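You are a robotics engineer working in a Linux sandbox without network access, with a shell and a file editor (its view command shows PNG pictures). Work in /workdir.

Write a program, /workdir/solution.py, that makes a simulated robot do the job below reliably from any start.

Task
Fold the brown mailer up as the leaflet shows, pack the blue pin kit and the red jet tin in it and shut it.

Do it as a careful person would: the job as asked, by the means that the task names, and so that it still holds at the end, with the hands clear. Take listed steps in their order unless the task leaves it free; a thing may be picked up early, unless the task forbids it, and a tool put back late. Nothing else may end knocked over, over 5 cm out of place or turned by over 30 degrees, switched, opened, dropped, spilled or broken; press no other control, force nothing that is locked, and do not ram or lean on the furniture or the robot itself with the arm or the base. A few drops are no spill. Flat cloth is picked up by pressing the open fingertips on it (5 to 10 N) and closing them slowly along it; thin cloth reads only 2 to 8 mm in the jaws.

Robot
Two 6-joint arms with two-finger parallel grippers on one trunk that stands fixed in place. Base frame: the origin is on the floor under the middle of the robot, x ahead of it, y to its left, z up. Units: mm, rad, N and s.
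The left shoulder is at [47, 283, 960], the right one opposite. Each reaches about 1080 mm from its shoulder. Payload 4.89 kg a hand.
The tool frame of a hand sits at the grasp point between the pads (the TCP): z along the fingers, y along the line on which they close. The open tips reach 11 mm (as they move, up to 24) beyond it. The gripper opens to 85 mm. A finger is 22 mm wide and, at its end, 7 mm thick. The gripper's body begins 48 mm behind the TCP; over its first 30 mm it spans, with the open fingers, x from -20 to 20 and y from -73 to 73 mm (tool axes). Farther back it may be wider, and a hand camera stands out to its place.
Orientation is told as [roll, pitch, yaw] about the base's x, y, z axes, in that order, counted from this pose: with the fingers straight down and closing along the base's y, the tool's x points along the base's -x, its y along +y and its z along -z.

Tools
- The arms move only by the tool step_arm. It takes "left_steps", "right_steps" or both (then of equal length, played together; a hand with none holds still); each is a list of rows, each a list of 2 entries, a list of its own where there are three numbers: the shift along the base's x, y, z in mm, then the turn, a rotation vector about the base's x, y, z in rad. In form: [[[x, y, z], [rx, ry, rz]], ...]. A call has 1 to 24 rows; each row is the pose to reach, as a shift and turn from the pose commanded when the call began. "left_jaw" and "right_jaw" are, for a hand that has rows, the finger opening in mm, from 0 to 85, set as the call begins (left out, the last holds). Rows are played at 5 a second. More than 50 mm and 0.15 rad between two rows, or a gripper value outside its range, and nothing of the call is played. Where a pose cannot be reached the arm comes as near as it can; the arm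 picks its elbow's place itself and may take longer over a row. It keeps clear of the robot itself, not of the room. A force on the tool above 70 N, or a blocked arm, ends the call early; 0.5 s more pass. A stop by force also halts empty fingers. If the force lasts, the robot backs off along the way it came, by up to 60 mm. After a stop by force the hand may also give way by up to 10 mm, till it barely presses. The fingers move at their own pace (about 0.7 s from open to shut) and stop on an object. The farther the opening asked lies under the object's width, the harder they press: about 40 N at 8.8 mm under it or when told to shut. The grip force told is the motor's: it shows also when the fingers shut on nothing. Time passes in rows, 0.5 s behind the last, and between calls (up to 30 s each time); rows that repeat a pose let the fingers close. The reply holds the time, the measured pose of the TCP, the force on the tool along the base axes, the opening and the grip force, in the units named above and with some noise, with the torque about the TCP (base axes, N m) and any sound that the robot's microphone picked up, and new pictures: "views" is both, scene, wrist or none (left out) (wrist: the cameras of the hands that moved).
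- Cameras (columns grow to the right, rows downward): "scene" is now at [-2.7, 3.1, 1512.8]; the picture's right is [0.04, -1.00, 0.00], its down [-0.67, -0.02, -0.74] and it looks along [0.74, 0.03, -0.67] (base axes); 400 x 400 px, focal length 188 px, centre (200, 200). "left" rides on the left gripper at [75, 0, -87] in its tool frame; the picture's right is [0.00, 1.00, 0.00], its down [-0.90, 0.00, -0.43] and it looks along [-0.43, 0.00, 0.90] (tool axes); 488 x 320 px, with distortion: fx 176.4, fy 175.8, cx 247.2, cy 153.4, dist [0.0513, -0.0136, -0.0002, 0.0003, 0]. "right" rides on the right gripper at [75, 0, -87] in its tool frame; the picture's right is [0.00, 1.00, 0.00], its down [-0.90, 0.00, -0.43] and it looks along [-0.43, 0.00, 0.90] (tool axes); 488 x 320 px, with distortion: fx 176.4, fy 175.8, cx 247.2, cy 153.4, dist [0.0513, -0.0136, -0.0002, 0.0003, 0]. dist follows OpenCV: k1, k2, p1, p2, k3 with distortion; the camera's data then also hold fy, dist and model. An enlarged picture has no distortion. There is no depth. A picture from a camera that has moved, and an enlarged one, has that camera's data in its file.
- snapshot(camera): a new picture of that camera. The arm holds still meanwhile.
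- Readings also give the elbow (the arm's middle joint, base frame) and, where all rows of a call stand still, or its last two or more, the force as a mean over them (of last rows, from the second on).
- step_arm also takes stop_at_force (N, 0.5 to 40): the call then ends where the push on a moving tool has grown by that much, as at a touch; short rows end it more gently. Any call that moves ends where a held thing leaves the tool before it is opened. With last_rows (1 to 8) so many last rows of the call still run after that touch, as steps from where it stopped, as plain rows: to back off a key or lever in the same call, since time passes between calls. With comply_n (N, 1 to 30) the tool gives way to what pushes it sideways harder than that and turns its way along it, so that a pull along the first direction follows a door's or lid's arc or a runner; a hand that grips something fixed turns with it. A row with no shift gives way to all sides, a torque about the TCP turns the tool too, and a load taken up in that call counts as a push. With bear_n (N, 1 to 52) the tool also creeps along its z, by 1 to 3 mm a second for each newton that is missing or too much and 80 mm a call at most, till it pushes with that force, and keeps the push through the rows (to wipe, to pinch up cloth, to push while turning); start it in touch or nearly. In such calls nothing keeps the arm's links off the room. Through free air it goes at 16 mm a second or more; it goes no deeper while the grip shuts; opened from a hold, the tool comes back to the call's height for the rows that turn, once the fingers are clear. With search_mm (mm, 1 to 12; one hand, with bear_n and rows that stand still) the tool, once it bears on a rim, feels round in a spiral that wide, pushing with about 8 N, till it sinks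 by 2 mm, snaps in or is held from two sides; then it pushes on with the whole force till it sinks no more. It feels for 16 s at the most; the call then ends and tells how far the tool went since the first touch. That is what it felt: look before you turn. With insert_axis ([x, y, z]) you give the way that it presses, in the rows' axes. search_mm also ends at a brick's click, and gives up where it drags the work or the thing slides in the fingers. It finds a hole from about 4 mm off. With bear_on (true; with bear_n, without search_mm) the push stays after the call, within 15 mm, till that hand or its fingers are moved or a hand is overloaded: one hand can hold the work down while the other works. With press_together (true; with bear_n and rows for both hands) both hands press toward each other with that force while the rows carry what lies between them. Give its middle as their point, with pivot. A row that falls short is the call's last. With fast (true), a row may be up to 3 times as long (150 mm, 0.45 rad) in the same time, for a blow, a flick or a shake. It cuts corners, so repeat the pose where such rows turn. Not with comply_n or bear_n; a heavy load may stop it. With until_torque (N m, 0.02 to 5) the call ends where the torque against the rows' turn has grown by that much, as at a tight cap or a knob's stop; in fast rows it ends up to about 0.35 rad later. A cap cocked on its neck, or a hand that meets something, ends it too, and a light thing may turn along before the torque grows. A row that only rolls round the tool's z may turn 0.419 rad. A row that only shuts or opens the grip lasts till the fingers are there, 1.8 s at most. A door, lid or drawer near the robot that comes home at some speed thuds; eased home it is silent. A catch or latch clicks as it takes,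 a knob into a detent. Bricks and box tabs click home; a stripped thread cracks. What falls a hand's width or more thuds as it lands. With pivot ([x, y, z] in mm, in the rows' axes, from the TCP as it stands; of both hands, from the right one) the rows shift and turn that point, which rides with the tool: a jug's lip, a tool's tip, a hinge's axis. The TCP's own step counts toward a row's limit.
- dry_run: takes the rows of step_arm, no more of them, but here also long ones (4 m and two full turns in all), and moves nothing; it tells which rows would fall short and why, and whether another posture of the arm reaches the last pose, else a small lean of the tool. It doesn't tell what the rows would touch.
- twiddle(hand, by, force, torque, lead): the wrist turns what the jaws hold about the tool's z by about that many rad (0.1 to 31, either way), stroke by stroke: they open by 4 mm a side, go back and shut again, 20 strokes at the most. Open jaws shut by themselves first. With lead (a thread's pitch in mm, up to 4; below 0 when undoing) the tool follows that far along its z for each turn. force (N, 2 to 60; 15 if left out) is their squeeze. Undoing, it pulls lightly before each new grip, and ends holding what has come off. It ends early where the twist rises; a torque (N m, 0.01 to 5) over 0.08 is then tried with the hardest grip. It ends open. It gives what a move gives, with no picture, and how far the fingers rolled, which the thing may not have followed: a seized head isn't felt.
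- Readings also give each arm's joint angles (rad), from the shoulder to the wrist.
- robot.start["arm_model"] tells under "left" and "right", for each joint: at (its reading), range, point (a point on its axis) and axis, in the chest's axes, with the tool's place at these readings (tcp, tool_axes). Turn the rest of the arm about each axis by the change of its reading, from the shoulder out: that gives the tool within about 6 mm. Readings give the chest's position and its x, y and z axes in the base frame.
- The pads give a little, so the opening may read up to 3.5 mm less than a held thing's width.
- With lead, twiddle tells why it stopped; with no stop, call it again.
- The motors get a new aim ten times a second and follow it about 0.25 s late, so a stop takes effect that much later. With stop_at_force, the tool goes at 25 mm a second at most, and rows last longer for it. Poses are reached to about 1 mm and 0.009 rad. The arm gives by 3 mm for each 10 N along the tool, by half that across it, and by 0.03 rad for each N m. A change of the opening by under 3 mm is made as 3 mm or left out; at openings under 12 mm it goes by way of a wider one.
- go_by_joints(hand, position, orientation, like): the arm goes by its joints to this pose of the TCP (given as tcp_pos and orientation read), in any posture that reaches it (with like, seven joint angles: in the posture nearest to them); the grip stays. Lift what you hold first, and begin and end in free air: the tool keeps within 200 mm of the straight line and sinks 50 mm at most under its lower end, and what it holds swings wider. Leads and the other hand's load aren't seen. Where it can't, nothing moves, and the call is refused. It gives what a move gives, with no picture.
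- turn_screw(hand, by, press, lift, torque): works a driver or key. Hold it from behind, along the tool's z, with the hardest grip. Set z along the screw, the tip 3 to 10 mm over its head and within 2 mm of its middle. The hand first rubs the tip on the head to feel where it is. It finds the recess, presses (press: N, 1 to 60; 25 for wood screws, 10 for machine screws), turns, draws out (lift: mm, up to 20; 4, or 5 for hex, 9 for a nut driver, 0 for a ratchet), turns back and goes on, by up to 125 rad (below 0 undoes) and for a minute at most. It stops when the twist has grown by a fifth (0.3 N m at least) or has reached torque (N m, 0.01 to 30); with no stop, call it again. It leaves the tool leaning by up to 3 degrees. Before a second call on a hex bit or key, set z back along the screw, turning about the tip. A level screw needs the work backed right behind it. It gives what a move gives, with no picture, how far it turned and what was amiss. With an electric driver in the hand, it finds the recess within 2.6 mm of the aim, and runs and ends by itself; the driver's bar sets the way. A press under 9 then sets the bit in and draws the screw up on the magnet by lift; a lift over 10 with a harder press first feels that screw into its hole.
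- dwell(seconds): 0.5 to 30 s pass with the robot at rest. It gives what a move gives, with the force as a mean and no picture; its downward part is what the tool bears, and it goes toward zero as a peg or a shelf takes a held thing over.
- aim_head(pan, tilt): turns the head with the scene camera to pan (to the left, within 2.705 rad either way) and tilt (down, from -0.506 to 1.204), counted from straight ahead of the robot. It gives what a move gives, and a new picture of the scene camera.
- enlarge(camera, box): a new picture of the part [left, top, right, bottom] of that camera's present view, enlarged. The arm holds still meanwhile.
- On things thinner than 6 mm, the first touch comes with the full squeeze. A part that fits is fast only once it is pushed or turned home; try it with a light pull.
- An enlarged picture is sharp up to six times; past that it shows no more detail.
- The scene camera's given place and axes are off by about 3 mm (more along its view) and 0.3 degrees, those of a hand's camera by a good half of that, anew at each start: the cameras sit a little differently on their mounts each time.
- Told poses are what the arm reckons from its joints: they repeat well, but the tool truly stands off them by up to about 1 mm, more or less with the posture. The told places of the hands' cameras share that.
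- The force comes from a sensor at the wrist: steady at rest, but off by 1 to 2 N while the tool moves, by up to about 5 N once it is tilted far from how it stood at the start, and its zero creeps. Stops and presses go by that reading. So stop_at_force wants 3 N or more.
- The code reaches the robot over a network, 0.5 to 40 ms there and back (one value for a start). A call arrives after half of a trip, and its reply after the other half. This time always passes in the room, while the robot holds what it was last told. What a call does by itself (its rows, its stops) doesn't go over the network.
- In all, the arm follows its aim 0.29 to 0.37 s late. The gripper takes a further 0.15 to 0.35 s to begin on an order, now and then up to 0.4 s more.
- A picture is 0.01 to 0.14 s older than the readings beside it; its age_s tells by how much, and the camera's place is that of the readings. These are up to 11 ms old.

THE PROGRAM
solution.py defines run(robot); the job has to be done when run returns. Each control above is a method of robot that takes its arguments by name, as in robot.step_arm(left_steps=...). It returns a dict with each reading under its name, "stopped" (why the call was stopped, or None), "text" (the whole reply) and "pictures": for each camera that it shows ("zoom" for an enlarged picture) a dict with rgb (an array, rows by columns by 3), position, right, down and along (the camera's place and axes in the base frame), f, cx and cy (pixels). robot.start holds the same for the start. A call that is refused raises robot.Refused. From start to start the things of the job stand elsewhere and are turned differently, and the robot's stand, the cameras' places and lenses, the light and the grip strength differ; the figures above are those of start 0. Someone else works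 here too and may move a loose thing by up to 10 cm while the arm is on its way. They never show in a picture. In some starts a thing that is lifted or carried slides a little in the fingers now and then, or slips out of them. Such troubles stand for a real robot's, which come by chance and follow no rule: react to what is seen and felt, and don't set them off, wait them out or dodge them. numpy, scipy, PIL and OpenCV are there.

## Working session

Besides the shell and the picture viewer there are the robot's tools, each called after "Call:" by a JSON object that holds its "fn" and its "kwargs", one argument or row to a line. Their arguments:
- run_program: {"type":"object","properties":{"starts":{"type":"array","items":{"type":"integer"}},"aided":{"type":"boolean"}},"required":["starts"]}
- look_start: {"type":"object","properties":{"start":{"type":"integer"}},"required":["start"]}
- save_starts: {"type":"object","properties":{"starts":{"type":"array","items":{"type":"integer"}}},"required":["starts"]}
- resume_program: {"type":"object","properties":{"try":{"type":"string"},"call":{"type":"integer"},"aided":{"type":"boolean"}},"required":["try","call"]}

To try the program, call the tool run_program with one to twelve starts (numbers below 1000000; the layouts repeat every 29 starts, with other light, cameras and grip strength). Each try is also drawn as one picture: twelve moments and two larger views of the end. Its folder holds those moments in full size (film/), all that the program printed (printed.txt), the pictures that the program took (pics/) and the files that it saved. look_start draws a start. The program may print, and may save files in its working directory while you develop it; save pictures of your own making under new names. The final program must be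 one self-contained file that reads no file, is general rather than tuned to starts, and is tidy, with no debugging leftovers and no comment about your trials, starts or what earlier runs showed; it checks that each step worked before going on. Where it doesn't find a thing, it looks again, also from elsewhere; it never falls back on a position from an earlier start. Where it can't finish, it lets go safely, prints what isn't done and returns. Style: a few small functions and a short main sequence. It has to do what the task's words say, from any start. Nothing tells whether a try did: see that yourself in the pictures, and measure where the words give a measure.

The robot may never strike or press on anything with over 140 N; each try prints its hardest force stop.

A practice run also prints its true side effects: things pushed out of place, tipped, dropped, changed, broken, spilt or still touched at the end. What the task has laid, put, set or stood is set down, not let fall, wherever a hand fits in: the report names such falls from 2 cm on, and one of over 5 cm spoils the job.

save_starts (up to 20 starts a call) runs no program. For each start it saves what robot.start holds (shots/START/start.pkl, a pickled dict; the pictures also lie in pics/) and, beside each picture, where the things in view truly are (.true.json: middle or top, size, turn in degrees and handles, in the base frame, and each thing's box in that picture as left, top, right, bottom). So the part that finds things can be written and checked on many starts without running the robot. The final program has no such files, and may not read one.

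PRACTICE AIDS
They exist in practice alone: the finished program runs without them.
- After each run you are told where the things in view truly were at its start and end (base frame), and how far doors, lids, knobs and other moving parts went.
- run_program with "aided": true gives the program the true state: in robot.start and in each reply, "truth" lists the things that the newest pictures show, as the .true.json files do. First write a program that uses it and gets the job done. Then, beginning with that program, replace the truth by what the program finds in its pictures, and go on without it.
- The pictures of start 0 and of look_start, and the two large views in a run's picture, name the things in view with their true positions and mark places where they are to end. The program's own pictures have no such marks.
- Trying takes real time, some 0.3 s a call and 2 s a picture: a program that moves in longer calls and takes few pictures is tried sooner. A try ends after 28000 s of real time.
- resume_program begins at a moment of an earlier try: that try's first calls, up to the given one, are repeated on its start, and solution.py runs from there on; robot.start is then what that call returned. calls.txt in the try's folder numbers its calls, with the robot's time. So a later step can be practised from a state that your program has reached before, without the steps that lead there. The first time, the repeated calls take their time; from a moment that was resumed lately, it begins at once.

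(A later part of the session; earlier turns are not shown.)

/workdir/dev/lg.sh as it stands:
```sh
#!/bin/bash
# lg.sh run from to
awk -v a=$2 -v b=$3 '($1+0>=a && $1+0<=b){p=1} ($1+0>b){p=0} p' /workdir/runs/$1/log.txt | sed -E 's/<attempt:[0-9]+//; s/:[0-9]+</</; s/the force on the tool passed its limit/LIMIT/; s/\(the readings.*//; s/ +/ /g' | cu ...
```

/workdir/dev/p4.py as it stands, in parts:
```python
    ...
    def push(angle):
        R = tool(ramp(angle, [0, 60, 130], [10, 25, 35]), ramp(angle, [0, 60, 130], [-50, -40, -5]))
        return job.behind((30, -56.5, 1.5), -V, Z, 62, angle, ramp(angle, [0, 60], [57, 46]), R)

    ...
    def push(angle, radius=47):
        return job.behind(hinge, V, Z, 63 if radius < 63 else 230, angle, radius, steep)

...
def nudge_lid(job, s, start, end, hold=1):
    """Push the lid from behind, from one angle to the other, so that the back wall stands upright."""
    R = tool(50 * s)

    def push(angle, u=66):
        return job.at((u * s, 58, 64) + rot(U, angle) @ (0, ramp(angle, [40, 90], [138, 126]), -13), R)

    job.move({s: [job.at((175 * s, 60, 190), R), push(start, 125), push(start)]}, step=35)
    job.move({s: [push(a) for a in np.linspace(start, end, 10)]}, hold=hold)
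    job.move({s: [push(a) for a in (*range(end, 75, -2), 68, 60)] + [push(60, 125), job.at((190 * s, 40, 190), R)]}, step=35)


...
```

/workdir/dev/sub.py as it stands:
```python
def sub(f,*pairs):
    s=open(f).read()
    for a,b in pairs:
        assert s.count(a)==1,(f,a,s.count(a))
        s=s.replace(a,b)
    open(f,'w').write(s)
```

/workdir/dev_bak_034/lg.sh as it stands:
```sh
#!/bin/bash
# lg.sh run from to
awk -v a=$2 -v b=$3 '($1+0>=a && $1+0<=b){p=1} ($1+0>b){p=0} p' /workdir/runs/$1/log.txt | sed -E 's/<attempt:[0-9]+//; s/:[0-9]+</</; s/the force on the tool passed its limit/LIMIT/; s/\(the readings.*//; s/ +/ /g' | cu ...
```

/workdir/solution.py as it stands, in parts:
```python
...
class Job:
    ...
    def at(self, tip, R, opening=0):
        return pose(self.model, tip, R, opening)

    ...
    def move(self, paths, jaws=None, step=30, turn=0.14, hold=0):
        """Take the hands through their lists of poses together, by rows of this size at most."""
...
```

```bash
cd /workdir/dev && grep -n "pack" ../runs/039_start110/log.txt | head -5; ./lg.sh 039_start110 255 330 260; ls ../runs/039_start110 ../runs/039_start110/pics | head -150
```

```text
207:224 480 pick:476<pack l[-317.6,174.7,98.4]w80  
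209:226 482 pick:483<pack l[-318.0,174.9,33.0]w80  
213:229 490 pack:776 l[-11.8,4.4,87.6]w50  
215:230 495 feel:367<pack l[-11.9,4.4,27.1]w50  
218:232 498 set_down:495<pack l[-12.0,3.8,15.8]w50  
257 535 pick<pack r[299.4,195.4,97.8]w83 
 find jet tin right [876.6,-301.1,165.8] [3.6,-0.1,-0.0]
 MOVED red jet tin [873.0,-301.0,749.0] [820.0,-330.0,749.0] 34.0 0
259 537 pick<pack r[299.5,196.9,33.2]w83 
260 540 feel<descend r[299.4,197.3,11.9]w83 
261 542 set_jaw<pick r[299.4,197.3,1.9]w45 
PRINT pack: the fingers missed the jet tin
262 544 withdraw:415 r[299.4,197.3,5.0]w61 
263 545 withdraw:416 r[299.3,196.8,91.8]w61 
264 546 withdraw:415 l[-214.7,18.9,200.0]w0 
265 547 withdraw:416 l[-251.0,18.8,277.4]w0 
266 551 stand_back<look l[-214.7,19.2,199.8]w0 r[215.4,20.5,199.3]w0 
269 LOOK [76.9,-1.6,-0.2] m353 cpu0 err [1.9,0.4,-0.2] FR=93/90 BA=89/90 LI=-3/-4 rfe=86/90 rbe=93/90 ro=89/90 rt=81/80 ri=97/99 lfe=88/90 lbe=92/90 lo=90/90 lt=80/85 li=97/94
 find jet tin scene [824.6,-329.7,169.4] [4.6,0.3,-0.0]
274 555 pick<pack r[327.2,145.1,98.1]w83 
 find jet tin right [824.4,-330.8,176.7] [4.4,-0.8,-0.0]
276 556 pick<pack r[328.4,145.7,33.7]w83 
277 559 feel<descend r[328.1,145.9,11.7]w83 
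278 561 set_jaw<pick r[328.1,145.9,3.0]w52 
 MOVED red jet tin [820.0,-330.0,749.0] [739.0,-276.0,749.0] 31.0 0
279 563 pack:776 r[215.3,-9.9,31.3]w45 stopped in row 8 (right hand): the held thing left the tool
PRINT pack: stopped in row 8 (right hand): the held thing left the tool; the commanded pose is now the measured one
280 565 withdraw:415 r[215.4,-10.5,34.2]w61 
281 566 withdraw:416 r[215.5,-26.1,120.1]w61 
282 567 withdraw:415 l[-214.9,19.4,199.9]w0 
283 568 withdraw:416 l[-251.3,19.3,277.0]w0 
284 572 stand_back<look l[-215.5,19.4,200.4]w0 r[215.1,20.9,199.8]w0 
287 LOOK [77.0,-1.6,-0.1] m358 cpu0 err [2.0,0.4,-0.1] FR=94/90 BA=89/90 LI=-3/-4 rfe=86/90 rbe=93/90 ro=89/90 rt=81/80 ri=97/99 lfe=88/90 lbe=92/90 lo=90/90 lt=80/85 li=97/94
 find jet tin scene [742.1,-276.7,177.5] [3.1,-0.7,-0.0]
292 576 pick<pack r[275.2,63.1,99.1]w83 
 find jet tin right [743.3,-277.6,44.9] [4.3,-1.6,0.0]
294 577 pick<pack r[275.7,63.9,33.9]w83 
295 580 feel<descend r[275.9,63.9,11.9]w83 
296 582 set_jaw<pick r[275.9,63.9,3.1]w51 
 MOVED red jet tin [739.0,-278.0,749.0] [678.0,-23.0,832.0] 32.0 12
297 586 pack:776 r[20.8,4.1,87.1]w51 
 MOVED red jet tin [678.0,-23.0,832.0] [679.0,-21.0,772.0] 32.0 12
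298 592 feel<pack r[19.7,4.4,27.3]w51 
 MOVED red jet tin [679.0,-21.0,772.0] [678.0,-21.0,756.0] 32.0 10
299 594 feel<set_down r[19.6,3.9,11.6]w51 stopped in row 9 (right hand): 
300 595 set_down<pack r[19.7,4.1,12.5]w51 
301 597 set_jaw<let_go r[19.7,3.7,14.4]w60 
302 598 let_go<set_down r[19.5,3.5,99.6]w60 
303 599 pack:784 r[160.8,-30.0,145.2]w60 
304 603 stand_back<look l[-215.1,19.5,200.3]w0 r[215.0,20.7,200.5]w0 
307 LOOK [77.0,-1.8,-0.2] m353 cpu0 err [2.0,0.2,-0.2] FR=94/90 BA=89/90 LI=-3/-4 rfe=86/90 rbe=93/90 ro=89/90 rt=81/80 ri=97/99 lfe=88/90 lbe=92/90 lo=90/90 lt=80/85 li=97/94
310 606 take_flap<fold_wing l[15.2,59.1,244.9]w50 
311 611 feel<descend l[14.9,58.3,198.7]w50 
312 613 set_jaw<take_flap l[15.5,58.3,195.4]w3 LI=-1 
313 616 fold_wing:819 r[123.2,85.4,128.1]w0 
314 621 fold_wing:820 r[53.5,30.1,128.1]w0 rw=160 LI=-3 
315 625 wait<fold_wing 
316 628 fold_wing:822 r[174.7,9.5,135.6]w0 rw=92 
317 629 set_jaw<let_go l[15.3,58.7,196.0]w30 
318 630 let_go<fold_wing l[15.4,59.8,264.5]w30 
319 632 fold_wing:824 l[-189.6,-0.3,265.9]w30 
320 636 stand_back<look l[-214.6,19.5,200.2]w0 r[214.9,20.4,200.0]w0 
323 LOOK [75.5,-1.3,-0.5] m360 cpu1 err [1.5,0.7,-0.5] FR=96/90 BA=89/90 LI=-1/-2 rfe=86/90 rbe=93/90 rw=93/92 ro=89/90 rt=81/80 ri=97/99 lfe=88/90 lbe=92/90 lo=90/90 lt=80/85 li=97/94
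324 639 take_flap<fold_wing r[-15.2,59.8,245.4]w50 
325 644 feel<descend r[-14.9,59.1,199.4]w50 
326 646 set_jaw<take_flap r[-15.5,59.0,196.1]w3 
327 649 fold_wing:819 l[-123.4,85.7,128.1]w0 
328 654 fold_wing:820 l[-54.2,29.7,127.4]w0 lw=157 
329 658 wait<fold_wing 
330 660 fold_wing:822 l[-175.2,9.9,135.4]w0 lw=91 
../runs/039_start110:
calls.txt
film
film.png
log.txt
look006.pkl
look023.pkl
look035.pkl
look054.pkl
look082.pkl
look099.pkl
look116.pkl
look137.pkl
look170.pkl
look187.pkl
look220.pkl
look239.pkl
look252.pkl
look269.pkl
look287.pkl
look307.pkl
look323.pkl
look337.pkl
look353.pkl
look374.pkl
pics
printed.txt
solution.py

../runs/039_start110/pics:
000_left.json
000_left.png
000_right.json
000_right.png
000_scene.json
000_scene.png
002_scene.json
002_scene.png
004_zoom.json
004_zoom.png
005_right.json
005_right.png
006_left.json
006_left.png
007_zoom.json
007_zoom.png
008_zoom.json
008_zoom.png
009_zoom.json
009_zoom.png
012_right.json
012_right.png
024_zoom.json
024_zoom.png
025_right.json
025_right.png
026_left.json
026_left.png
027_zoom.json
027_zoom.png
029_zoom.json
029_zoom.png
030_zoom.json
030_zoom.png
039_zoom.json
039_zoom.png
040_right.json
040_right.png
041_left.json
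041_left.png
042_zoom.json
042_zoom.png
043_zoom.json
043_zoom.png
044_zoom.json
044_zoom.png
064_zoom.json
064_zoom.png
065_right.json
065_right.png
066_left.json
066_left.png
100_zoom.json
100_zoom.png
101_right.json
101_right.png
102_left.json
102_left.png
121_zoom.json
121_zoom.png
122_right.json
122_right.png
123_left.json
123_left.png
142_zoom.json
142_zoom.png
143_right.json
143_right.png
144_left.json
144_left.png
166_zoom.json
166_zoom.png
167_right.json
167_right.png
168_left.json
168_left.png
202_zoom.json
202_zoom.png
203_right.json
203_right.png
204_left.json
204_left.png
221_zoom.json
221_zoom.png
222_right.json
222_right.png
223_left.json
223_left.png
256_zoom.json
256_zoom.png
257_right.json
257_right.png
258_left.json
258_left.png
259_zoom.json
259_zoom.png
260_zoom.json
260_zoom.png
261_zoom.json
261_zoom.png
263_left.json
263_left.png
276_zoom.json
276_zoom.png
277_right.json
277_right.png
278_left.json
278_left.png
279_zoom.json
279_zoom.png
280_zoom.json
280_zoom.png
290_zoom.json
290_zoom.png
291_right.json
291_right.png
292_left.json
292_left.png
293_zoom.json
293_zoom.png
```

```bash
cd /workdir/dev && cat mk.sh && ./mk.sh final && cd .. && wc solution.py && awk 'length>120{print FILENAME": "FNR": "length}' solution.py; python3 -m pyflakes solution.py 2>&1 | head; cp -r dev dev_bak_039
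```

```text
#!/bin/bash
# mk.sh [extra dev files]: development build;  mk.sh final: clean build
cd /workdir/dev
if [ "$1" = final ]; then cat p[0-9].py > ../solution.py; else cat p[0-9].py devtail.py "$@" > ../solution.py; fi
  957  6312 46078 solution.py
solution.py: 687: 125
python3.13: No module named pyflakes
```

```bash
cd /workdir/dev && cat sub.py && python3 - <<'E'
from sub import sub
sub('p4.py',("""    job.move({s: [push(a) for a in (*range(end, 75, -2), 68, 60)] + [push(60, 125), job.at((190 * s, 40, 190), R)]}, step=35)
""","""    away = [push(60, 125), job.at((190 * s, 40, 190), R)]
    job.move({s: [push(a) for a in (*range(end, 75, -2), 68, 60)] + away}, step=35)
"""))
E
./mk.sh final; cd ..; awk 'length>120{print FILENAME": "FNR": "length}' solution.py; python3 -c "import solution"
```

```text
def sub(f,*pairs):
    s=open(f).read()
    for a,b in pairs:
        assert s.count(a)==1,(f,a,s.count(a))
        s=s.replace(a,b)
    open(f,'w').write(s)
```

Call:
{"fn": "run_program", "kwargs": {
  "starts": [203,205,208,210,213,215,218,220,223,225,228,230]
}}

```text
start 203: the program ran to its end; ended at 714 s after 336 calls; force stops 0; side effects: none; picture: runs/040_start203/film.png
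truly, at the start (base frame, mm): brown mailer middle [769.0, 41.0, 741.0], turned -103.0 degrees; blue pin kit middle [820.0, 391.0, 749.0], turned 141.0 degrees; brown mailer inside top [773.0, 40.0, 743.0], turned -103.0 degrees; red jet tin middle [825.0, -355.0, 749.0], turned -41.0 degrees
truly, at the end (base frame, mm): brown mailer left wall top middle [723.0, 94.0, 805.0], turned to 85.8 degrees (shut 90.0, open 0.0); brown mailer right wall top middle [723.0, -97.0, 805.0], turned to 82.9 degrees (shut 90.0, open 0.0); brown mailer left outer wall middle [723.0, 97.0, 773.0], turned to 89.6 degrees (shut 90.0, open 0.0); brown mailer right outer wall middle [723.0, -100.0, 773.0], turned to 89.6 degrees (shut 90.0, open 0.0); brown mailer right lid wing middle [724.0, -88.0, 779.0], turned to 91.4 degrees (shut 90.0, open 0.0); brown mailer right inner wall middle [723.0, -93.0, 774.0], turned to 96.4 degrees (shut 90.0, open 0.0); brown mailer left inner wall middle [723.0, 90.0, 774.0], turned to 93.5 degrees (shut 90.0, open 0.0); brown mailer lid middle [723.0, -2.0, 802.0], turned to 91.2 degrees (shut 90.0, open 0.0); brown mailer tuck flap middle [669.0, -2.0, 772.0], turned to 88.4 degrees (shut 90.0, open 0.0); brown mailer front wall middle [666.0, -2.0, 773.0], turned to 89.2 degrees (shut 90.0, open 0.0)
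truly, parts that move: brown mailer left inner wall turns from 90 (shut) to 0 (open) degrees: 0 at the start, 0 to 107 on the way, 93.5 at the end; brown mailer left front ear turns from 90 (shut) to 0 (open) degrees: -0 at the start, -23.6 to 154.3 on the way, 89.5 at the end; brown mailer left outer wall turns from 90 (shut) to 0 (open) degrees: -0 at the start, -0 to 90.4 on the way, 89.6 at the end; brown mailer right inner wall turns from 90 (shut) to 0 (open) degrees: 0 at the start, -0.1 to 103.1 on the way, 96.4 at the end; brown mailer right wall top turns from 90 (shut) to 0 (open) degrees: 0 at the start, -0.1 to 91.3 on the way, 82.9 at the end; brown mailer right outer wall turns from 90 (shut) to 0 (open) degrees: -0 at the start, -0 to 90.4 on the way, 89.6 at the end; brown mailer right back ear turns from 90 (shut) to 0 (open) degrees: 0 at the start, -23.3 to 152.6 on the way, 89.5 at the end; brown mailer left back ear turns from 90 (shut) to 0 (open) degrees: 0 at the start, -13.9 to 154.5 on the way, 89.5 at the end
pack: something is in the way of the fingers
The mailer is folded, packed and shut.

start 205: the program ran to its end; ended at 694 s after 321 calls; force stops 0; side effects: none; picture: runs/040_start205/film.png
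truly, at the start (base frame, mm): brown mailer middle [708.0, 0.0, 741.0], turned -85.0 degrees; blue pin kit middle [789.0, 340.0, 749.0], turned -41.0 degrees; brown mailer inside top [712.0, 0.0, 743.0], turned -85.0 degrees; red jet tin middle [772.0, -315.0, 749.0], turned 118.0 degrees; brown mailer right front ear middle [632.0, -127.0, 741.0], turned to -0.0 degrees (shut 90.0, open 0.0); brown mailer left inner wall middle [692.0, 199.0, 741.0], turned to 0.0 degrees (shut 90.0, open 0.0); brown mailer left wall top middle [695.0, 164.0, 741.0], turned to 0.0 degrees (shut 90.0, open 0.0); brown mailer front wall middle [621.0, -7.0, 741.0], turned to 0.0 degrees (shut 90.0, open 0.0); brown mailer right wall top middle [722.0, -164.0, 741.0], turned to 0.0 degrees (shut 90.0, open 0.0); brown mailer right outer wall middle [719.0, -129.0, 741.0], turned to -0.0 degrees (shut 90.0, open 0.0); brown mailer right inner wall middle [725.0, -198.0, 741.0], turned to 0.0 degrees (shut 90.0, open 0.0); brown mailer left outer wall middle [698.0, 130.0, 741.0], turned to -0.0 degrees (shut 90.0, open 0.0); brown mailer left front ear middle [612.0, 113.0, 741.0], turned to -0.0 degrees (shut 90.0, open 0.0); brown mailer left back ear middle [785.0, 127.0, 741.0], turned to 0.0 degrees (shut 90.0, open 0.0); brown mailer right back ear middle [805.0, -112.0, 741.0], turned to 0.0 degrees (shut 90.0, open 0.0); brown mailer left lid wing middle [874.0, 124.0, 741.0], turned to 0.0 degrees (shut 90.0, open 0.0)
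truly, at the end (base frame, mm): brown mailer right wall top middle [624.0, -98.0, 805.0], turned to 81.0 degrees (shut 90.0, open 0.0); brown mailer left wall top middle [625.0, 93.0, 805.0], turned to 84.9 degrees (shut 90.0, open 0.0); brown mailer right outer wall middle [624.0, -101.0, 773.0], turned to 89.6 degrees (shut 90.0, open 0.0); brown mailer left outer wall middle [625.0, 96.0, 773.0], turned to 89.6 degrees (shut 90.0, open 0.0); brown mailer right inner wall middle [624.0, -94.0, 775.0], turned to 98.3 degrees (shut 90.0, open 0.0); brown mailer left inner wall middle [625.0, 89.0, 774.0], turned to 94.4 degrees (shut 90.0, open 0.0); brown mailer lid middle [625.0, -2.0, 802.0], turned to 90.9 degrees (shut 90.0, open 0.0); brown mailer tuck flap middle [571.0, -2.0, 772.0], turned to 88.7 degrees (shut 90.0, open 0.0); brown mailer front wall middle [568.0, -2.0, 773.0], turned to 89.2 degrees (shut 90.0, open 0.0)
truly, parts that move: brown mailer right front ear turns from 90 (shut) to 0 (open) degrees: -0 at the start, -20.8 to 154.5 on the way, 89.5 at the end; brown mailer left inner wall turns from 90 (shut) to 0 (open) degrees: 0 at the start, 0 to 99.2 on the way, 94.4 at the end; brown mailer left wall top turns from 90 (shut) to 0 (open) degrees: 0 at the start, 0 to 98.1 on the way, 84.9 at the end; brown mailer front wall turns from 90 (shut) to 0 (open) degrees: 0 at the start, 0 to 143.9 on the way, 89.2 at the end; brown mailer right wall top turns from 90 (shut) to 0 (open) degrees: 0 at the start, -0.1 to 94.3 on the way, 81 at the end; brown mailer right outer wall turns from 90 (shut) to 0 (open) degrees: -0 at the start, -0.5 to 90.4 on the way, 89.6 at the end; brown mailer right inner wall turns from 90 (shut) to 0 (open) degrees: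 0 at the start, -0.1 to 107.3 on the way, 98.3 at the end; brown mailer left outer wall turns from 90 (shut) to 0 (open) degrees: -0 at the start, -0 to 90.4 on the way, 89.6 at the end
The mailer is folded, packed and shut.

start 208: the program ran to its end; ended at 743 s after 370 calls; force stops 0; side effects: none; picture: runs/040_start208/film.png
truly, at the start (base frame, mm): brown mailer middle [754.0, -89.0, 741.0], turned -57.0 degrees; blue pin kit middle [817.0, 247.0, 749.0], turned -106.0 degrees; brown mailer inside top [758.0, -87.0, 743.0], turned -57.0 degrees; red jet tin middle [623.0, -346.0, 749.0], turned -134.0 degrees; brown mailer left inner wall middle [645.0, 77.0, 741.0], turned to 0.0 degrees (shut 90.0, open 0.0); brown mailer left wall top middle [664.0, 49.0, 741.0], turned to 0.0 degrees (shut 90.0, open 0.0); brown mailer left outer wall middle [683.0, 20.0, 741.0], turned to -0.0 degrees (shut 90.0, open 0.0); brown mailer left back ear middle [761.0, 59.0, 741.0], turned to 0.0 degrees (shut 90.0, open 0.0); brown mailer right front ear middle [748.0, -237.0, 741.0], turned to -0.0 degrees (shut 90.0, open 0.0); brown mailer left lid wing middle [840.0, 99.0, 741.0], turned to 0.0 degrees (shut 90.0, open 0.0); brown mailer left front ear middle [616.0, -36.0, 741.0], turned to -0.0 degrees (shut 90.0, open 0.0); brown mailer front wall middle [681.0, -137.0, 741.0], turned to 0.0 degrees (shut 90.0, open 0.0); brown mailer right outer wall middle [825.0, -198.0, 741.0], turned to -0.0 degrees (shut 90.0, open 0.0); brown mailer right wall top middle [845.0, -227.0, 741.0], turned to 0.0 degrees (shut 90.0, open 0.0); brown mailer back wall middle [828.0, -41.0, 741.0], turned to -0.0 degrees (shut 90.0, open 0.0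); brown mailer right inner wall middle [863.0, -256.0, 741.0], turned to 0.0 degrees (shut 90.0, open 0.0)
truly, at the end (base frame, mm): brown mailer right wall top middle [622.0, -97.0, 805.0], turned to 80.7 degrees (shut 90.0, open 0.0); brown mailer left wall top middle [623.0, 93.0, 805.0], turned to 88.2 degrees (shut 90.0, open 0.0); brown mailer right outer wall middle [622.0, -101.0, 773.0], turned to 89.6 degrees (shut 90.0, open 0.0); brown mailer left outer wall middle [623.0, 96.0, 773.0], turned to 89.6 degrees (shut 90.0, open 0.0); brown mailer right inner wall middle [622.0, -94.0, 775.0], turned to 98.6 degrees (shut 90.0, open 0.0); brown mailer left inner wall middle [623.0, 89.0, 774.0], turned to 91.1 degrees (shut 90.0, open 0.0); brown mailer lid middle [623.0, -2.0, 802.0], turned to 91.4 degrees (shut 90.0, open 0.0); brown mailer back wall middle [679.0, -3.0, 773.0], turned to 91.0 degrees (shut 90.0, open 0.0); brown mailer tuck flap middle [569.0, -2.0, 772.0], turned to 88.2 degrees (shut 90.0, open 0.0); brown mailer front wall middle [566.0, -2.0, 773.0], turned to 89.3 degrees (shut 90.0, open 0.0)
truly, parts that move: brown mailer left inner wall turns from 90 (shut) to 0 (open) degrees: 0 at the start, 0 to 99.4 on the way, 91.1 at the end; brown mailer left wall top turns from 90 (shut) to 0 (open) degrees: 0 at the start, 0 to 98.1 on the way, 88.2 at the end; brown mailer left outer wall turns from 90 (shut) to 0 (open) degrees: -0 at the start, -0 to 90.4 on the way, 89.6 at the end; brown mailer left back ear turns from 90 (shut) to 0 (open) degrees: 0 at the start, -13 to 152.3 on the way, 89.5 at the end; brown mailer right front ear turns from 90 (shut) to 0 (open) degrees: -0 at the start, -17.9 to 153.9 on the way,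 89.5 at the end; brown mailer left lid wing turns from 90 (shut) to 0 (open) degrees: 0 at the start, -1.5 to 158 on the way, 91.5 at the end; brown mailer left front ear turns from 90 (shut) to 0 (open) degrees: -0 at the start, -17.9 to 152.2 on the way, 89.5 at the end; brown mailer front wall turns from 90 (shut) to 0 (open) degrees: 0 at the start, 0 to 142.9 on the way, 89.3 at the end
pack: something is in the way of the fingers
The mailer is folded, packed and shut.

start 210: the program ran to its end; ended at 729 s after 339 calls; force stops 0; side effects: none; picture: runs/040_start210/film.png
truly, at the start (base frame, mm): brown mailer middle [732.0, 153.0, 741.0], turned -69.0 degrees; blue pin kit middle [674.0, 460.0, 749.0], turned 122.0 degrees; brown mailer inside top [736.0, 155.0, 743.0], turned -69.0 degrees; red jet tin middle [726.0, -265.0, 749.0], turned -92.0 degrees; brown mailer left front ear middle [608.0, 234.0, 741.0], turned to -0.0 degrees (shut 90.0, open 0.0); brown mailer left inner wall middle [661.0, 339.0, 741.0], turned to 0.0 degrees (shut 90.0, open 0.0); brown mailer left wall top middle [673.0, 307.0, 741.0], turned to 0.0 degrees (shut 90.0, open 0.0); brown mailer left outer wall middle [686.0, 275.0, 741.0], turned to -0.0 degrees (shut 90.0, open 0.0); brown mailer front wall middle [651.0, 122.0, 741.0], turned to 0.0 degrees (shut 90.0, open 0.0); brown mailer left back ear middle [770.0, 297.0, 741.0], turned to 0.0 degrees (shut 90.0, open 0.0); brown mailer right front ear middle [695.0, 10.0, 741.0], turned to -0.0 degrees (shut 90.0, open 0.0); brown mailer back wall middle [815.0, 185.0, 741.0], turned to -0.0 degrees (shut 90.0, open 0.0); brown mailer right inner wall middle [804.0, -32.0, 741.0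], turned to 0.0 degrees (shut 90.0, open 0.0); brown mailer right wall top middle [792.0, 0.0, 741.0], turned to 0.0 degrees (shut 90.0, open 0.0); brown mailer left lid wing middle [856.0, 319.0, 741.0], turned to 0.0 degrees (shut 90.0, open 0.0); brown mailer right outer wall middle [779.0, 32.0, 741.0], turned to -0.0 degrees (shut 90.0, open 0.0)
truly, at the end (base frame, mm): brown mailer left wall top middle [625.0, 94.0, 805.0], turned to 86.1 degrees (shut 90.0, open 0.0); brown mailer right wall top middle [623.0, -96.0, 805.0], turned to 82.7 degrees (shut 90.0, open 0.0); brown mailer left outer wall middle [625.0, 98.0, 773.0], turned to 89.6 degrees (shut 90.0, open 0.0); brown mailer right outer wall middle [623.0, -99.0, 773.0], turned to 89.6 degrees (shut 90.0, open 0.0); brown mailer left lid wing middle [626.0, 85.0, 779.0], turned to 92.2 degrees (shut 90.0, open 0.0); brown mailer left inner wall middle [625.0, 90.0, 774.0], turned to 93.3 degrees (shut 90.0, open 0.0); brown mailer right inner wall middle [623.0, -92.0, 774.0], turned to 96.6 degrees (shut 90.0, open 0.0); brown mailer lid middle [625.0, -1.0, 802.0], turned to 91.0 degrees (shut 90.0, open 0.0); brown mailer back wall middle [680.0, -1.0, 773.0], turned to 91.2 degrees (shut 90.0, open 0.0); brown mailer tuck flap middle [570.0, 0.0, 772.0], turned to 88.6 degrees (shut 90.0, open 0.0); brown mailer front wall middle [567.0, 0.0, 773.0], turned to 89.2 degrees (shut 90.0, open 0.0)
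truly, parts that move: brown mailer left front ear turns from 90 (shut) to 0 (open) degrees: -0 at the start, -22 to 154 on the way, 89.5 at the end; brown mailer left inner wall turns from 90 (shut) to 0 (open) degrees: 0 at the start, 0 to 107.7 on the way, 93.3 at the end; brown mailer left wall top turns from 90 (shut) to 0 (open) degrees: 0 at the start, 0 to 98.1 on the way, 86.1 at the end; brown mailer left outer wall turns from 90 (shut) to 0 (open) degrees: -0 at the start, -0 to 90.4 on the way, 89.6 at the end; brown mailer front wall turns from 90 (shut) to 0 (open) degrees: 0 at the start, 0 to 144.3 on the way, 89.2 at the end; brown mailer left back ear turns from 90 (shut) to 0 (open) degrees: 0 at the start, -13 to 153.9 on the way, 89.5 at the end; brown mailer right front ear turns from 90 (shut) to 0 (open) degrees: -0 at the start, -22 to 153.2 on the way, 89.5 at the end; brown mailer back wall turns from 90 (shut) to 0 (open) degrees: -0 at the start, -0.3 to 147 on the way, 91.2 at the end
The mailer is folded, packed and shut.

start 213: the program ran to its end; ended at 732 s after 338 calls; force stops 1, the hardest at 70 N; side effects: none; picture: runs/040_start213/film.png
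truly, at the start (base frame, mm): brown mailer middle [688.0, -42.0, 741.0], turned -65.0 degrees; blue pin kit middle [730.0, 332.0, 749.0], turned -164.0 degrees; brown mailer inside top [691.0, -40.0, 743.0], turned -65.0 degrees; red jet tin middle [703.0, -351.0, 749.0], turned -133.0 degrees; brown mailer right front ear middle [660.0, -188.0, 741.0], turned to -0.0 degrees (shut 90.0, open 0.0); brown mailer left inner wall middle [603.0, 138.0, 741.0], turned to 0.0 degrees (shut 90.0, open 0.0); brown mailer right inner wall middle [772.0, -222.0, 741.0], turned to 0.0 degrees (shut 90.0, open 0.0); brown mailer left wall top middle [618.0, 107.0, 741.0], turned to 0.0 degrees (shut 90.0, open 0.0); brown mailer right wall top middle [758.0, -191.0, 741.0], turned to 0.0 degrees (shut 90.0, open 0.0); brown mailer right outer wall middle [743.0, -160.0, 741.0], turned to -0.0 degrees (shut 90.0, open 0.0); brown mailer left outer wall middle [633.0, 76.0, 741.0], turned to -0.0 degrees (shut 90.0, open 0.0); brown mailer left back ear middle [715.0, 103.0, 741.0], turned to 0.0 degrees (shut 90.0, open 0.0); brown mailer left front ear middle [558.0, 30.0, 741.0], turned to -0.0 degrees (shut 90.0, open 0.0); brown mailer front wall middle [608.0, -79.0, 741.0], turned to 0.0 degrees (shut 90.0, open 0.0); brown mailer left lid wing middle [799.0, 132.0, 741.0], turned to 0.0 degrees (shut 90.0, open 0.0); brown mailer right back ear middle [817.0, -114.0, 741.0], turned to 0.0 degrees (shut 90.0, open 0.0)
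truly, at the end (base frame, mm): brown mailer right wall top middle [619.0, -96.0, 805.0], turned to 80.7 degrees (shut 90.0, open 0.0); brown mailer left wall top middle [622.0, 95.0, 805.0], turned to 81.9 degrees (shut 90.0, open 0.0); brown mailer right outer wall middle [619.0, -99.0, 773.0], turned to 89.6 degrees (shut 90.0, open 0.0); brown mailer left outer wall middle [622.0, 98.0, 773.0], turned to 89.6 degrees (shut 90.0, open 0.0); brown mailer right inner wall middle [619.0, -92.0, 775.0], turned to 98.5 degrees (shut 90.0, open 0.0); brown mailer left inner wall middle [622.0, 91.0, 774.0], turned to 97.4 degrees (shut 90.0, open 0.0); brown mailer lid middle [621.0, 0.0, 802.0], turned to 90.9 degrees (shut 90.0, open 0.0); brown mailer tuck flap middle [567.0, 0.0, 772.0], turned to 88.7 degrees (shut 90.0, open 0.0); brown mailer front wall middle [564.0, 0.0, 773.0], turned to 89.2 degrees (shut 90.0, open 0.0)
truly, parts that move: brown mailer right front ear turns from 90 (shut) to 0 (open) degrees: -0 at the start, -22.4 to 154.3 on the way, 89.5 at the end; brown mailer left inner wall turns from 90 (shut) to 0 (open) degrees: 0 at the start, 0 to 107.4 on the way, 97.4 at the end; brown mailer right inner wall turns from 90 (shut) to 0 (open) degrees: 0 at the start, -0.1 to 106.7 on the way, 98.5 at the end; brown mailer left wall top turns from 90 (shut) to 0 (open) degrees: 0 at the start, 0 to 98.2 on the way, 81.9 at the end; brown mailer right wall top turns from 90 (shut) to 0 (open) degrees: 0 at the start, -0.1 to 94.3 on the way, 80.7 at the end; brown mailer right outer wall turns from 90 (shut) to 0 (open) degrees: -0 at the start, -0 to 90.4 on the way, 89.6 at the end; brown mailer left outer wall turns from 90 (shut) to 0 (open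) degrees: -0 at the start, -0 to 90.4 on the way, 89.6 at the end; brown mailer left back ear turns from 90 (shut) to 0 (open) degrees: 0 at the start, -14 to 152.4 on the way, 89.5 at the end
fold_front: stopped in row 4 (left hand): the force on the tool passed its limit at 70 N (the readings are from after the stop); the commanded pose is now the measured one
The mailer is folded, packed and shut.

start 215: the program ran to its end; ended at 683 s after 321 calls; force stops 0; side effects: none; picture: runs/040_start215/film.png
truly, at the start (base frame, mm): brown mailer middle [701.0, -48.0, 741.0], turned -80.0 degrees; blue pin kit middle [718.0, 384.0, 749.0], turned 70.0 degrees; brown mailer inside top [705.0, -47.0, 743.0], turned -80.0 degrees; red jet tin middle [703.0, -376.0, 749.0], turned -49.0 degrees; brown mailer right front ear middle [637.0, -181.0, 741.0], turned to -0.0 degrees (shut 90.0, open 0.0); brown mailer right inner wall middle [736.0, -244.0, 741.0], turned to 0.0 degrees (shut 90.0, open 0.0); brown mailer left inner wall middle [667.0, 148.0, 741.0], turned to 0.0 degrees (shut 90.0, open 0.0); brown mailer right wall top middle [730.0, -210.0, 741.0], turned to 0.0 degrees (shut 90.0, open 0.0); brown mailer right outer wall middle [724.0, -176.0, 741.0], turned to -0.0 degrees (shut 90.0, open 0.0); brown mailer left wall top middle [673.0, 114.0, 741.0], turned to 0.0 degrees (shut 90.0, open 0.0); brown mailer left outer wall middle [679.0, 80.0, 741.0], turned to -0.0 degrees (shut 90.0, open 0.0); brown mailer left back ear middle [766.0, 85.0, 741.0], turned to 0.0 degrees (shut 90.0, open 0.0); brown mailer front wall middle [615.0, -63.0, 741.0], turned to 0.0 degrees (shut 90.0, open 0.0); brown mailer right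 back ear middle [807.0, -151.0, 741.0], turned to 0.0 degrees (shut 90.0, open 0.0); brown mailer left lid wing middle [854.0, 91.0, 741.0], turned to 0.0 degrees (shut 90.0, open 0.0); brown mailer left front ear middle [595.0, 55.0, 741.0], turned to -0.0 degrees (shut 90.0, open 0.0)
truly, at the end (base frame, mm): brown mailer right wall top middle [618.0, -96.0, 805.0], turned to 80.6 degrees (shut 90.0, open 0.0); brown mailer left wall top middle [620.0, 94.0, 805.0], turned to 87.9 degrees (shut 90.0, open 0.0); brown mailer right outer wall middle [618.0, -99.0, 773.0], turned to 89.6 degrees (shut 90.0, open 0.0); brown mailer left outer wall middle [620.0, 98.0, 773.0], turned to 89.6 degrees (shut 90.0, open 0.0); brown mailer left lid wing middle [621.0, 86.0, 779.0], turned to 91.6 degrees (shut 90.0, open 0.0); brown mailer right inner wall middle [618.0, -92.0, 775.0], turned to 98.6 degrees (shut 90.0, open 0.0); brown mailer left inner wall middle [620.0, 91.0, 774.0], turned to 91.4 degrees (shut 90.0, open 0.0); brown mailer lid middle [619.0, -1.0, 802.0], turned to 91.0 degrees (shut 90.0, open 0.0); brown mailer back wall middle [675.0, -1.0, 773.0], turned to 91.2 degrees (shut 90.0, open 0.0); brown mailer tuck flap middle [565.0, 0.0, 772.0], turned to 88.6 degrees (shut 90.0, open 0.0); brown mailer front wall middle [562.0, 0.0, 773.0], turned to 89.2 degrees (shut 90.0, open 0.0)
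truly, parts that move: brown mailer right front ear turns from 90 (shut) to 0 (open) degrees: -0 at the start, -19.7 to 155.5 on the way, 89.5 at the end; brown mailer right inner wall turns from 90 (shut) to 0 (open) degrees: 0 at the start, -0.1 to 107.2 on the way, 98.6 at the end; brown mailer left inner wall turns from 90 (shut) to 0 (open) degrees: 0 at the start, 0 to 100.1 on the way, 91.4 at the end; brown mailer right wall top turns from 90 (shut) to 0 (open) degrees: 0 at the start, -0.1 to 88.9 on the way, 80.6 at the end; brown mailer right outer wall turns from 90 (shut) to 0 (open) degrees: -0 at the start, -0.1 to 90.5 on the way, 89.6 at the end; brown mailer left wall top turns from 90 (shut) to 0 (open) degrees: 0 at the start, 0 to 98.2 on the way, 87.9 at the end; brown mailer left outer wall turns from 90 (shut) to 0 (open) degrees: -0 at the start, -0 to 90.4 on the way, 89.6 at the end; brown mailer left back ear turns from 90 (shut) to 0 (open) degrees: 0 at the start, -13.1 to 152.1 on the way, 89.5 at the end
The mailer is folded, packed and shut.

start 218: the program ran to its end; ended at 770 s after 371 calls; force stops 0; side effects: none; picture: runs/040_start218/film.png
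truly, at the start (base frame, mm): brown mailer middle [702.0, -99.0, 741.0], turned -64.0 degrees; blue pin kit middle [639.0, 346.0, 749.0], turned 146.0 degrees; brown mailer inside top [706.0, -97.0, 743.0], turned -64.0 degrees; red jet tin middle [679.0, -389.0, 749.0], turned 49.0 degrees; brown mailer left inner wall middle [615.0, 80.0, 741.0], turned to 0.0 degrees (shut 90.0, open 0.0); brown mailer left wall top middle [630.0, 49.0, 741.0], turned to 0.0 degrees (shut 90.0, open 0.0); brown mailer left outer wall middle [645.0, 18.0, 741.0], turned to -0.0 degrees (shut 90.0, open 0.0); brown mailer left back ear middle [728.0, 47.0, 741.0], turned to 0.0 degrees (shut 90.0, open 0.0); brown mailer right front ear middle [677.0, -245.0, 741.0], turned to -0.0 degrees (shut 90.0, open 0.0); brown mailer left front ear middle [572.0, -29.0, 741.0], turned to -0.0 degrees (shut 90.0, open 0.0); brown mailer right inner wall middle [789.0, -278.0, 741.0], turned to 0.0 degrees (shut 90.0, open 0.0); brown mailer left lid wing middle [811.0, 77.0, 741.0], turned to 0.0 degrees (shut 90.0, open 0.0); brown mailer right wall top middle [774.0, -247.0, 741.0], turned to 0.0 degrees (shut 90.0, open 0.0); brown mailer right outer wall middle [759.0, -216.0, 741.0], turned to -0.0 degrees (shut 90.0, open 0.0); brown mailer front wall middle [623.0, -137.0, 741.0], turned to 0.0 degrees (shut 90.0, open 0.0); brown mailer back wall middle [782.0, -60.0, 741.0], turned to -0.0 degrees (shut 90.0, open 0.0)
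truly, at the end (base frame, mm): brown mailer right wall top middle [623.0, -97.0, 805.0], turned to 80.6 degrees (shut 90.0, open 0.0); brown mailer left wall top middle [625.0, 93.0, 805.0], turned to 84.8 degrees (shut 90.0, open 0.0); brown mailer right outer wall middle [623.0, -101.0, 773.0], turned to 89.6 degrees (shut 90.0, open 0.0); brown mailer left outer wall middle [625.0, 96.0, 773.0], turned to 89.6 degrees (shut 90.0, open 0.0); brown mailer right inner wall middle [623.0, -93.0, 775.0], turned to 98.7 degrees (shut 90.0, open 0.0); brown mailer left inner wall middle [625.0, 89.0, 774.0], turned to 94.6 degrees (shut 90.0, open 0.0); brown mailer lid middle [624.0, -2.0, 802.0], turned to 91.0 degrees (shut 90.0, open 0.0); brown mailer back wall middle [680.0, -3.0, 773.0], turned to 91.2 degrees (shut 90.0, open 0.0); brown mailer tuck flap middle [570.0, -1.0, 772.0], turned to 88.6 degrees (shut 90.0, open 0.0); brown mailer front wall middle [567.0, -1.0, 773.0], turned to 89.2 degrees (shut 90.0, open 0.0)
truly, parts that move: brown mailer left inner wall turns from 90 (shut) to 0 (open) degrees: 0 at the start, 0 to 107.7 on the way, 94.6 at the end; brown mailer left wall top turns from 90 (shut) to 0 (open) degrees: 0 at the start, 0 to 98.2 on the way, 84.8 at the end; brown mailer left outer wall turns from 90 (shut) to 0 (open) degrees: -0 at the start, -0 to 90.4 on the way, 89.6 at the end; brown mailer left back ear turns from 90 (shut) to 0 (open) degrees: 0 at the start, -13.7 to 152.4 on the way, 89.5 at the end; brown mailer right front ear turns from 90 (shut) to 0 (open) degrees: -0 at the start, -20.5 to 153.2 on the way, 89.5 at the end; brown mailer left front ear turns from 90 (shut) to 0 (open) degrees: -0 at the start, -20.5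 to 152.3 on the way, 89.5 at the end; brown mailer right inner wall turns from 90 (shut) to 0 (open) degrees: 0 at the start, 0 to 105.9 on the way, 98.7 at the end; brown mailer left lid wing turns from 90 (shut) to 0 (open) degrees: 0 at the start, -1.5 to 158.6 on the way, 92 at the end
clear_away: something is in the way of the fingers
The mailer is folded, packed and shut.

start 220: the program ran to its end; ended at 712 s after 340 calls; force stops 0; side effects: none; picture: runs/040_start220/film.png
truly, at the start (base frame, mm): brown mailer middle [773.0, -3.0, 741.0], turned -121.0 degrees; blue pin kit middle [784.0, 328.0, 749.0], turned 139.0 degrees; brown mailer inside top [776.0, -5.0, 743.0], turned -121.0 degrees; red jet tin middle [771.0, -372.0, 749.0], turned 54.0 degrees; brown mailer right inner wall middle [670.0, -174.0, 741.0], turned to 0.0 degrees (shut 90.0, open 0.0); brown mailer right wall top middle [688.0, -145.0, 741.0], turned to 0.0 degrees (shut 90.0, open 0.0); brown mailer right outer wall middle [706.0, -115.0, 741.0], turned to -0.0 degrees (shut 90.0, open 0.0); brown mailer right front ear middle [637.0, -61.0, 741.0], turned to -0.0 degrees (shut 90.0, open 0.0); brown mailer right back ear middle [785.0, -151.0, 741.0], turned to 0.0 degrees (shut 90.0, open 0.0); brown mailer right lid wing middle [866.0, -188.0, 741.0], turned to 0.0 degrees (shut 90.0, open 0.0); brown mailer left front ear middle [760.0, 144.0, 741.0], turned to -0.0 degrees (shut 90.0, open 0.0); brown mailer front wall middle [698.0, 42.0, 741.0], turned to 0.0 degrees (shut 90.0, open 0.0); brown mailer back wall middle [848.0, -48.0, 741.0], turned to -0.0 degrees (shut 90.0, open 0.0); brown mailer lid middle [922.0, -93.0, 741.0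], turned to -0.0 degrees (shut 90.0, open 0.0); brown mailer left outer wall middle [840.0, 108.0, 741.0], turned to -0.0 degrees (shut 90.0, open 0.0); brown mailer left wall top middle [858.0, 138.0, 741.0], turned to 0.0 degrees (shut 90.0, open 0.0)
truly, at the end (base frame, mm): brown mailer middle [626.0, 0.0, 741.0], turned -90.0 degrees; brown mailer left wall top middle [627.0, 95.0, 805.0], turned to 83.4 degrees (shut 90.0, open 0.0); brown mailer right wall top middle [625.0, -96.0, 805.0], turned to 82.4 degrees (shut 90.0, open 0.0); brown mailer left outer wall middle [627.0, 98.0, 773.0], turned to 89.6 degrees (shut 90.0, open 0.0); brown mailer right outer wall middle [625.0, -99.0, 773.0], turned to 89.6 degrees (shut 90.0, open 0.0); brown mailer left inner wall middle [627.0, 91.0, 774.0], turned to 95.9 degrees (shut 90.0, open 0.0); brown mailer right inner wall middle [625.0, -92.0, 774.0], turned to 96.9 degrees (shut 90.0, open 0.0); brown mailer lid middle [626.0, 0.0, 802.0], turned to 91.2 degrees (shut 90.0, open 0.0); brown mailer back wall middle [682.0, -1.0, 773.0], turned to 91.2 degrees (shut 90.0, open 0.0); brown mailer tuck flap middle [572.0, 0.0, 772.0], turned to 88.4 degrees (shut 90.0, open 0.0); brown mailer front wall middle [569.0, 0.0, 773.0], turned to 89.2 degrees (shut 90.0, open 0.0)
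truly, parts that move: brown mailer right inner wall turns from 90 (shut) to 0 (open) degrees: 0 at the start, -0.1 to 108.3 on the way, 96.9 at the end; brown mailer right wall top turns from 90 (shut) to 0 (open) degrees: 0 at the start, -0.1 to 94.6 on the way, 82.4 at the end; brown mailer right outer wall turns from 90 (shut) to 0 (open) degrees: -0 at the start, -0 to 90.5 on the way, 89.6 at the end; brown mailer right front ear turns from 90 (shut) to 0 (open) degrees: -0 at the start, -19 to 152 on the way, 89.5 at the end; brown mailer right back ear turns from 90 (shut) to 0 (open) degrees: 0 at the start, -22.9 to 150.9 on the way, 89.5 at the end; brown mailer right lid wing turns from 90 (shut) to 0 (open) degrees: 0 at the start, 0 to 157.1 on the way, 91 at the end; brown mailer left front ear turns from 90 (shut) to 0 (open) degrees: -0 at the start, -19 to 154.3 on the way, 89.5 at the end; brown mailer front wall turns from 90 (shut) to 0 (open) degrees: 0 at the start, 0 to 143.3 on the way, 89.2 at the end
pack: stopped in row 8 (right hand): the held thing left the tool; the commanded pose is now the measured one
The mailer is folded, packed and shut.

start 223: the program ran to its end; ended at 720 s after 355 calls; force stops 0; side effects: none; picture: runs/040_start223/film.png
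truly, at the start (base frame, mm): brown mailer middle [764.0, 25.0, 741.0], turned -49.0 degrees; blue pin kit middle [712.0, 298.0, 749.0], turned -46.0 degrees; brown mailer inside top [767.0, 28.0, 743.0], turned -49.0 degrees; red jet tin middle [765.0, -345.0, 749.0], turned 175.0 degrees; brown mailer left inner wall middle [635.0, 177.0, 741.0], turned to 0.0 degrees (shut 90.0, open 0.0); brown mailer front wall middle [698.0, -32.0, 741.0], turned to 0.0 degrees (shut 90.0, open 0.0); brown mailer left wall top middle [657.0, 151.0, 741.0], turned to 0.0 degrees (shut 90.0, open 0.0); brown mailer left back ear middle [752.0, 173.0, 741.0], turned to 0.0 degrees (shut 90.0, open 0.0); brown mailer left outer wall middle [680.0, 124.0, 741.0], turned to -0.0 degrees (shut 90.0, open 0.0); brown mailer left front ear middle [621.0, 60.0, 741.0], turned to -0.0 degrees (shut 90.0, open 0.0); brown mailer right front ear middle [777.0, -122.0, 741.0], turned to -0.0 degrees (shut 90.0, open 0.0); brown mailer left lid wing middle [826.0, 223.0, 741.0], turned to 0.0 degrees (shut 90.0, open 0.0); brown mailer right outer wall middle [849.0, -73.0, 741.0], turned to -0.0 degrees (shut 90.0, open 0.0); brown mailer back wall middle [831.0, 83.0, 741.0], turned to -0.0 degrees (shut 90.0, open 0.0); brown mailer right wall top middle [872.0, -100.0, 741.0], turned to 0.0 degrees (shut 90.0, open 0.0); brown mailer lid middle [897.0, 139.0, 741.0], turned to -0.0 degrees (shut 90.0, open 0.0)
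truly, at the end (base frame, mm): brown mailer right wall top middle [624.0, -98.0, 805.0], turned to 80.4 degrees (shut 90.0, open 0.0); brown mailer left wall top middle [626.0, 92.0, 805.0], turned to 83.9 degrees (shut 90.0, open 0.0); brown mailer right outer wall middle [624.0, -102.0, 773.0], turned to 89.6 degrees (shut 90.0, open 0.0); brown mailer left outer wall middle [626.0, 96.0, 773.0], turned to 89.6 degrees (shut 90.0, open 0.0); brown mailer right inner wall middle [624.0, -94.0, 775.0], turned to 98.9 degrees (shut 90.0, open 0.0); brown mailer left inner wall middle [626.0, 88.0, 774.0], turned to 95.4 degrees (shut 90.0, open 0.0); brown mailer lid middle [625.0, -3.0, 802.0], turned to 91.3 degrees (shut 90.0, open 0.0); brown mailer front wall middle [568.0, -2.0, 773.0], turned to 89.3 degrees (shut 90.0, open 0.0)
truly, parts that move: brown mailer left inner wall turns from 90 (shut) to 0 (open) degrees: 0 at the start, 0 to 107.7 on the way, 95.4 at the end; brown mailer front wall turns from 90 (shut) to 0 (open) degrees: 0 at the start, 0 to 144.3 on the way, 89.3 at the end; brown mailer left wall top turns from 90 (shut) to 0 (open) degrees: 0 at the start, 0 to 98 on the way, 83.9 at the end; brown mailer left back ear turns from 90 (shut) to 0 (open) degrees: 0 at the start, -12.9 to 152.9 on the way, 89.5 at the end; brown mailer left outer wall turns from 90 (shut) to 0 (open) degrees: -0 at the start, -0 to 90.4 on the way, 89.6 at the end; brown mailer left front ear turns from 90 (shut) to 0 (open) degrees: -0 at the start, -22 to 151.1 on the way, 89.5 at the end; brown mailer right front ear turns from 90 (shut) to 0 (open) degrees: -0 at the start, -22 to 153.6 on the way, 89.5 at the end; brown mailer left lid wing turns from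 90 (shut) to 0 (open) degrees: 0 at the start, -1 to 157.3 on the way, 91.1 at the end
pack: the fingers missed the pin kit
The mailer is folded, packed and shut.

start 225: the program ran to its end; ended at 730 s after 353 calls; force stops 0; side effects: none; picture: runs/040_start225/film.png
truly, at the start (base frame, mm): brown mailer middle [772.0, 120.0, 741.0], turned -30.0 degrees; blue pin kit middle [703.0, 356.0, 749.0], turned -86.0 degrees; brown mailer inside top [774.0, 124.0, 743.0], turned -30.0 degrees; red jet tin middle [720.0, -286.0, 749.0], turned 17.0 degrees; brown mailer left inner wall middle [599.0, 219.0, 741.0], turned to 0.0 degrees (shut 90.0, open 0.0); brown mailer left wall top middle [629.0, 202.0, 741.0], turned to 0.0 degrees (shut 90.0, open 0.0); brown mailer left back ear middle [711.0, 255.0, 741.0], turned to 0.0 degrees (shut 90.0, open 0.0); brown mailer left outer wall middle [659.0, 184.0, 741.0], turned to -0.0 degrees (shut 90.0, open 0.0); brown mailer left lid wing middle [763.0, 327.0, 741.0], turned to 0.0 degrees (shut 90.0, open 0.0); brown mailer left front ear middle [625.0, 104.0, 741.0], turned to -0.0 degrees (shut 90.0, open 0.0); brown mailer back wall middle [816.0, 197.0, 741.0], turned to -0.0 degrees (shut 90.0, open 0.0); brown mailer lid middle [859.0, 272.0, 741.0], turned to -0.0 degrees (shut 90.0, open 0.0); brown mailer front wall middle [729.0, 44.0, 741.0], turned to 0.0 degrees (shut 90.0, open 0.0); brown mailer tuck flap middle [900.0, 344.0, 741.0], turned to -0.0 degrees (shut 90.0, open 0.0); brown mailer right back ear middle [920.0, 136.0, 741.0], turned to 0.0 degrees (shut 90.0, open 0.0); brown mailer right lid wing middle [955.0, 217.0, 741.0], turned to 0.0 degrees (shut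 90.0, open 0.0)
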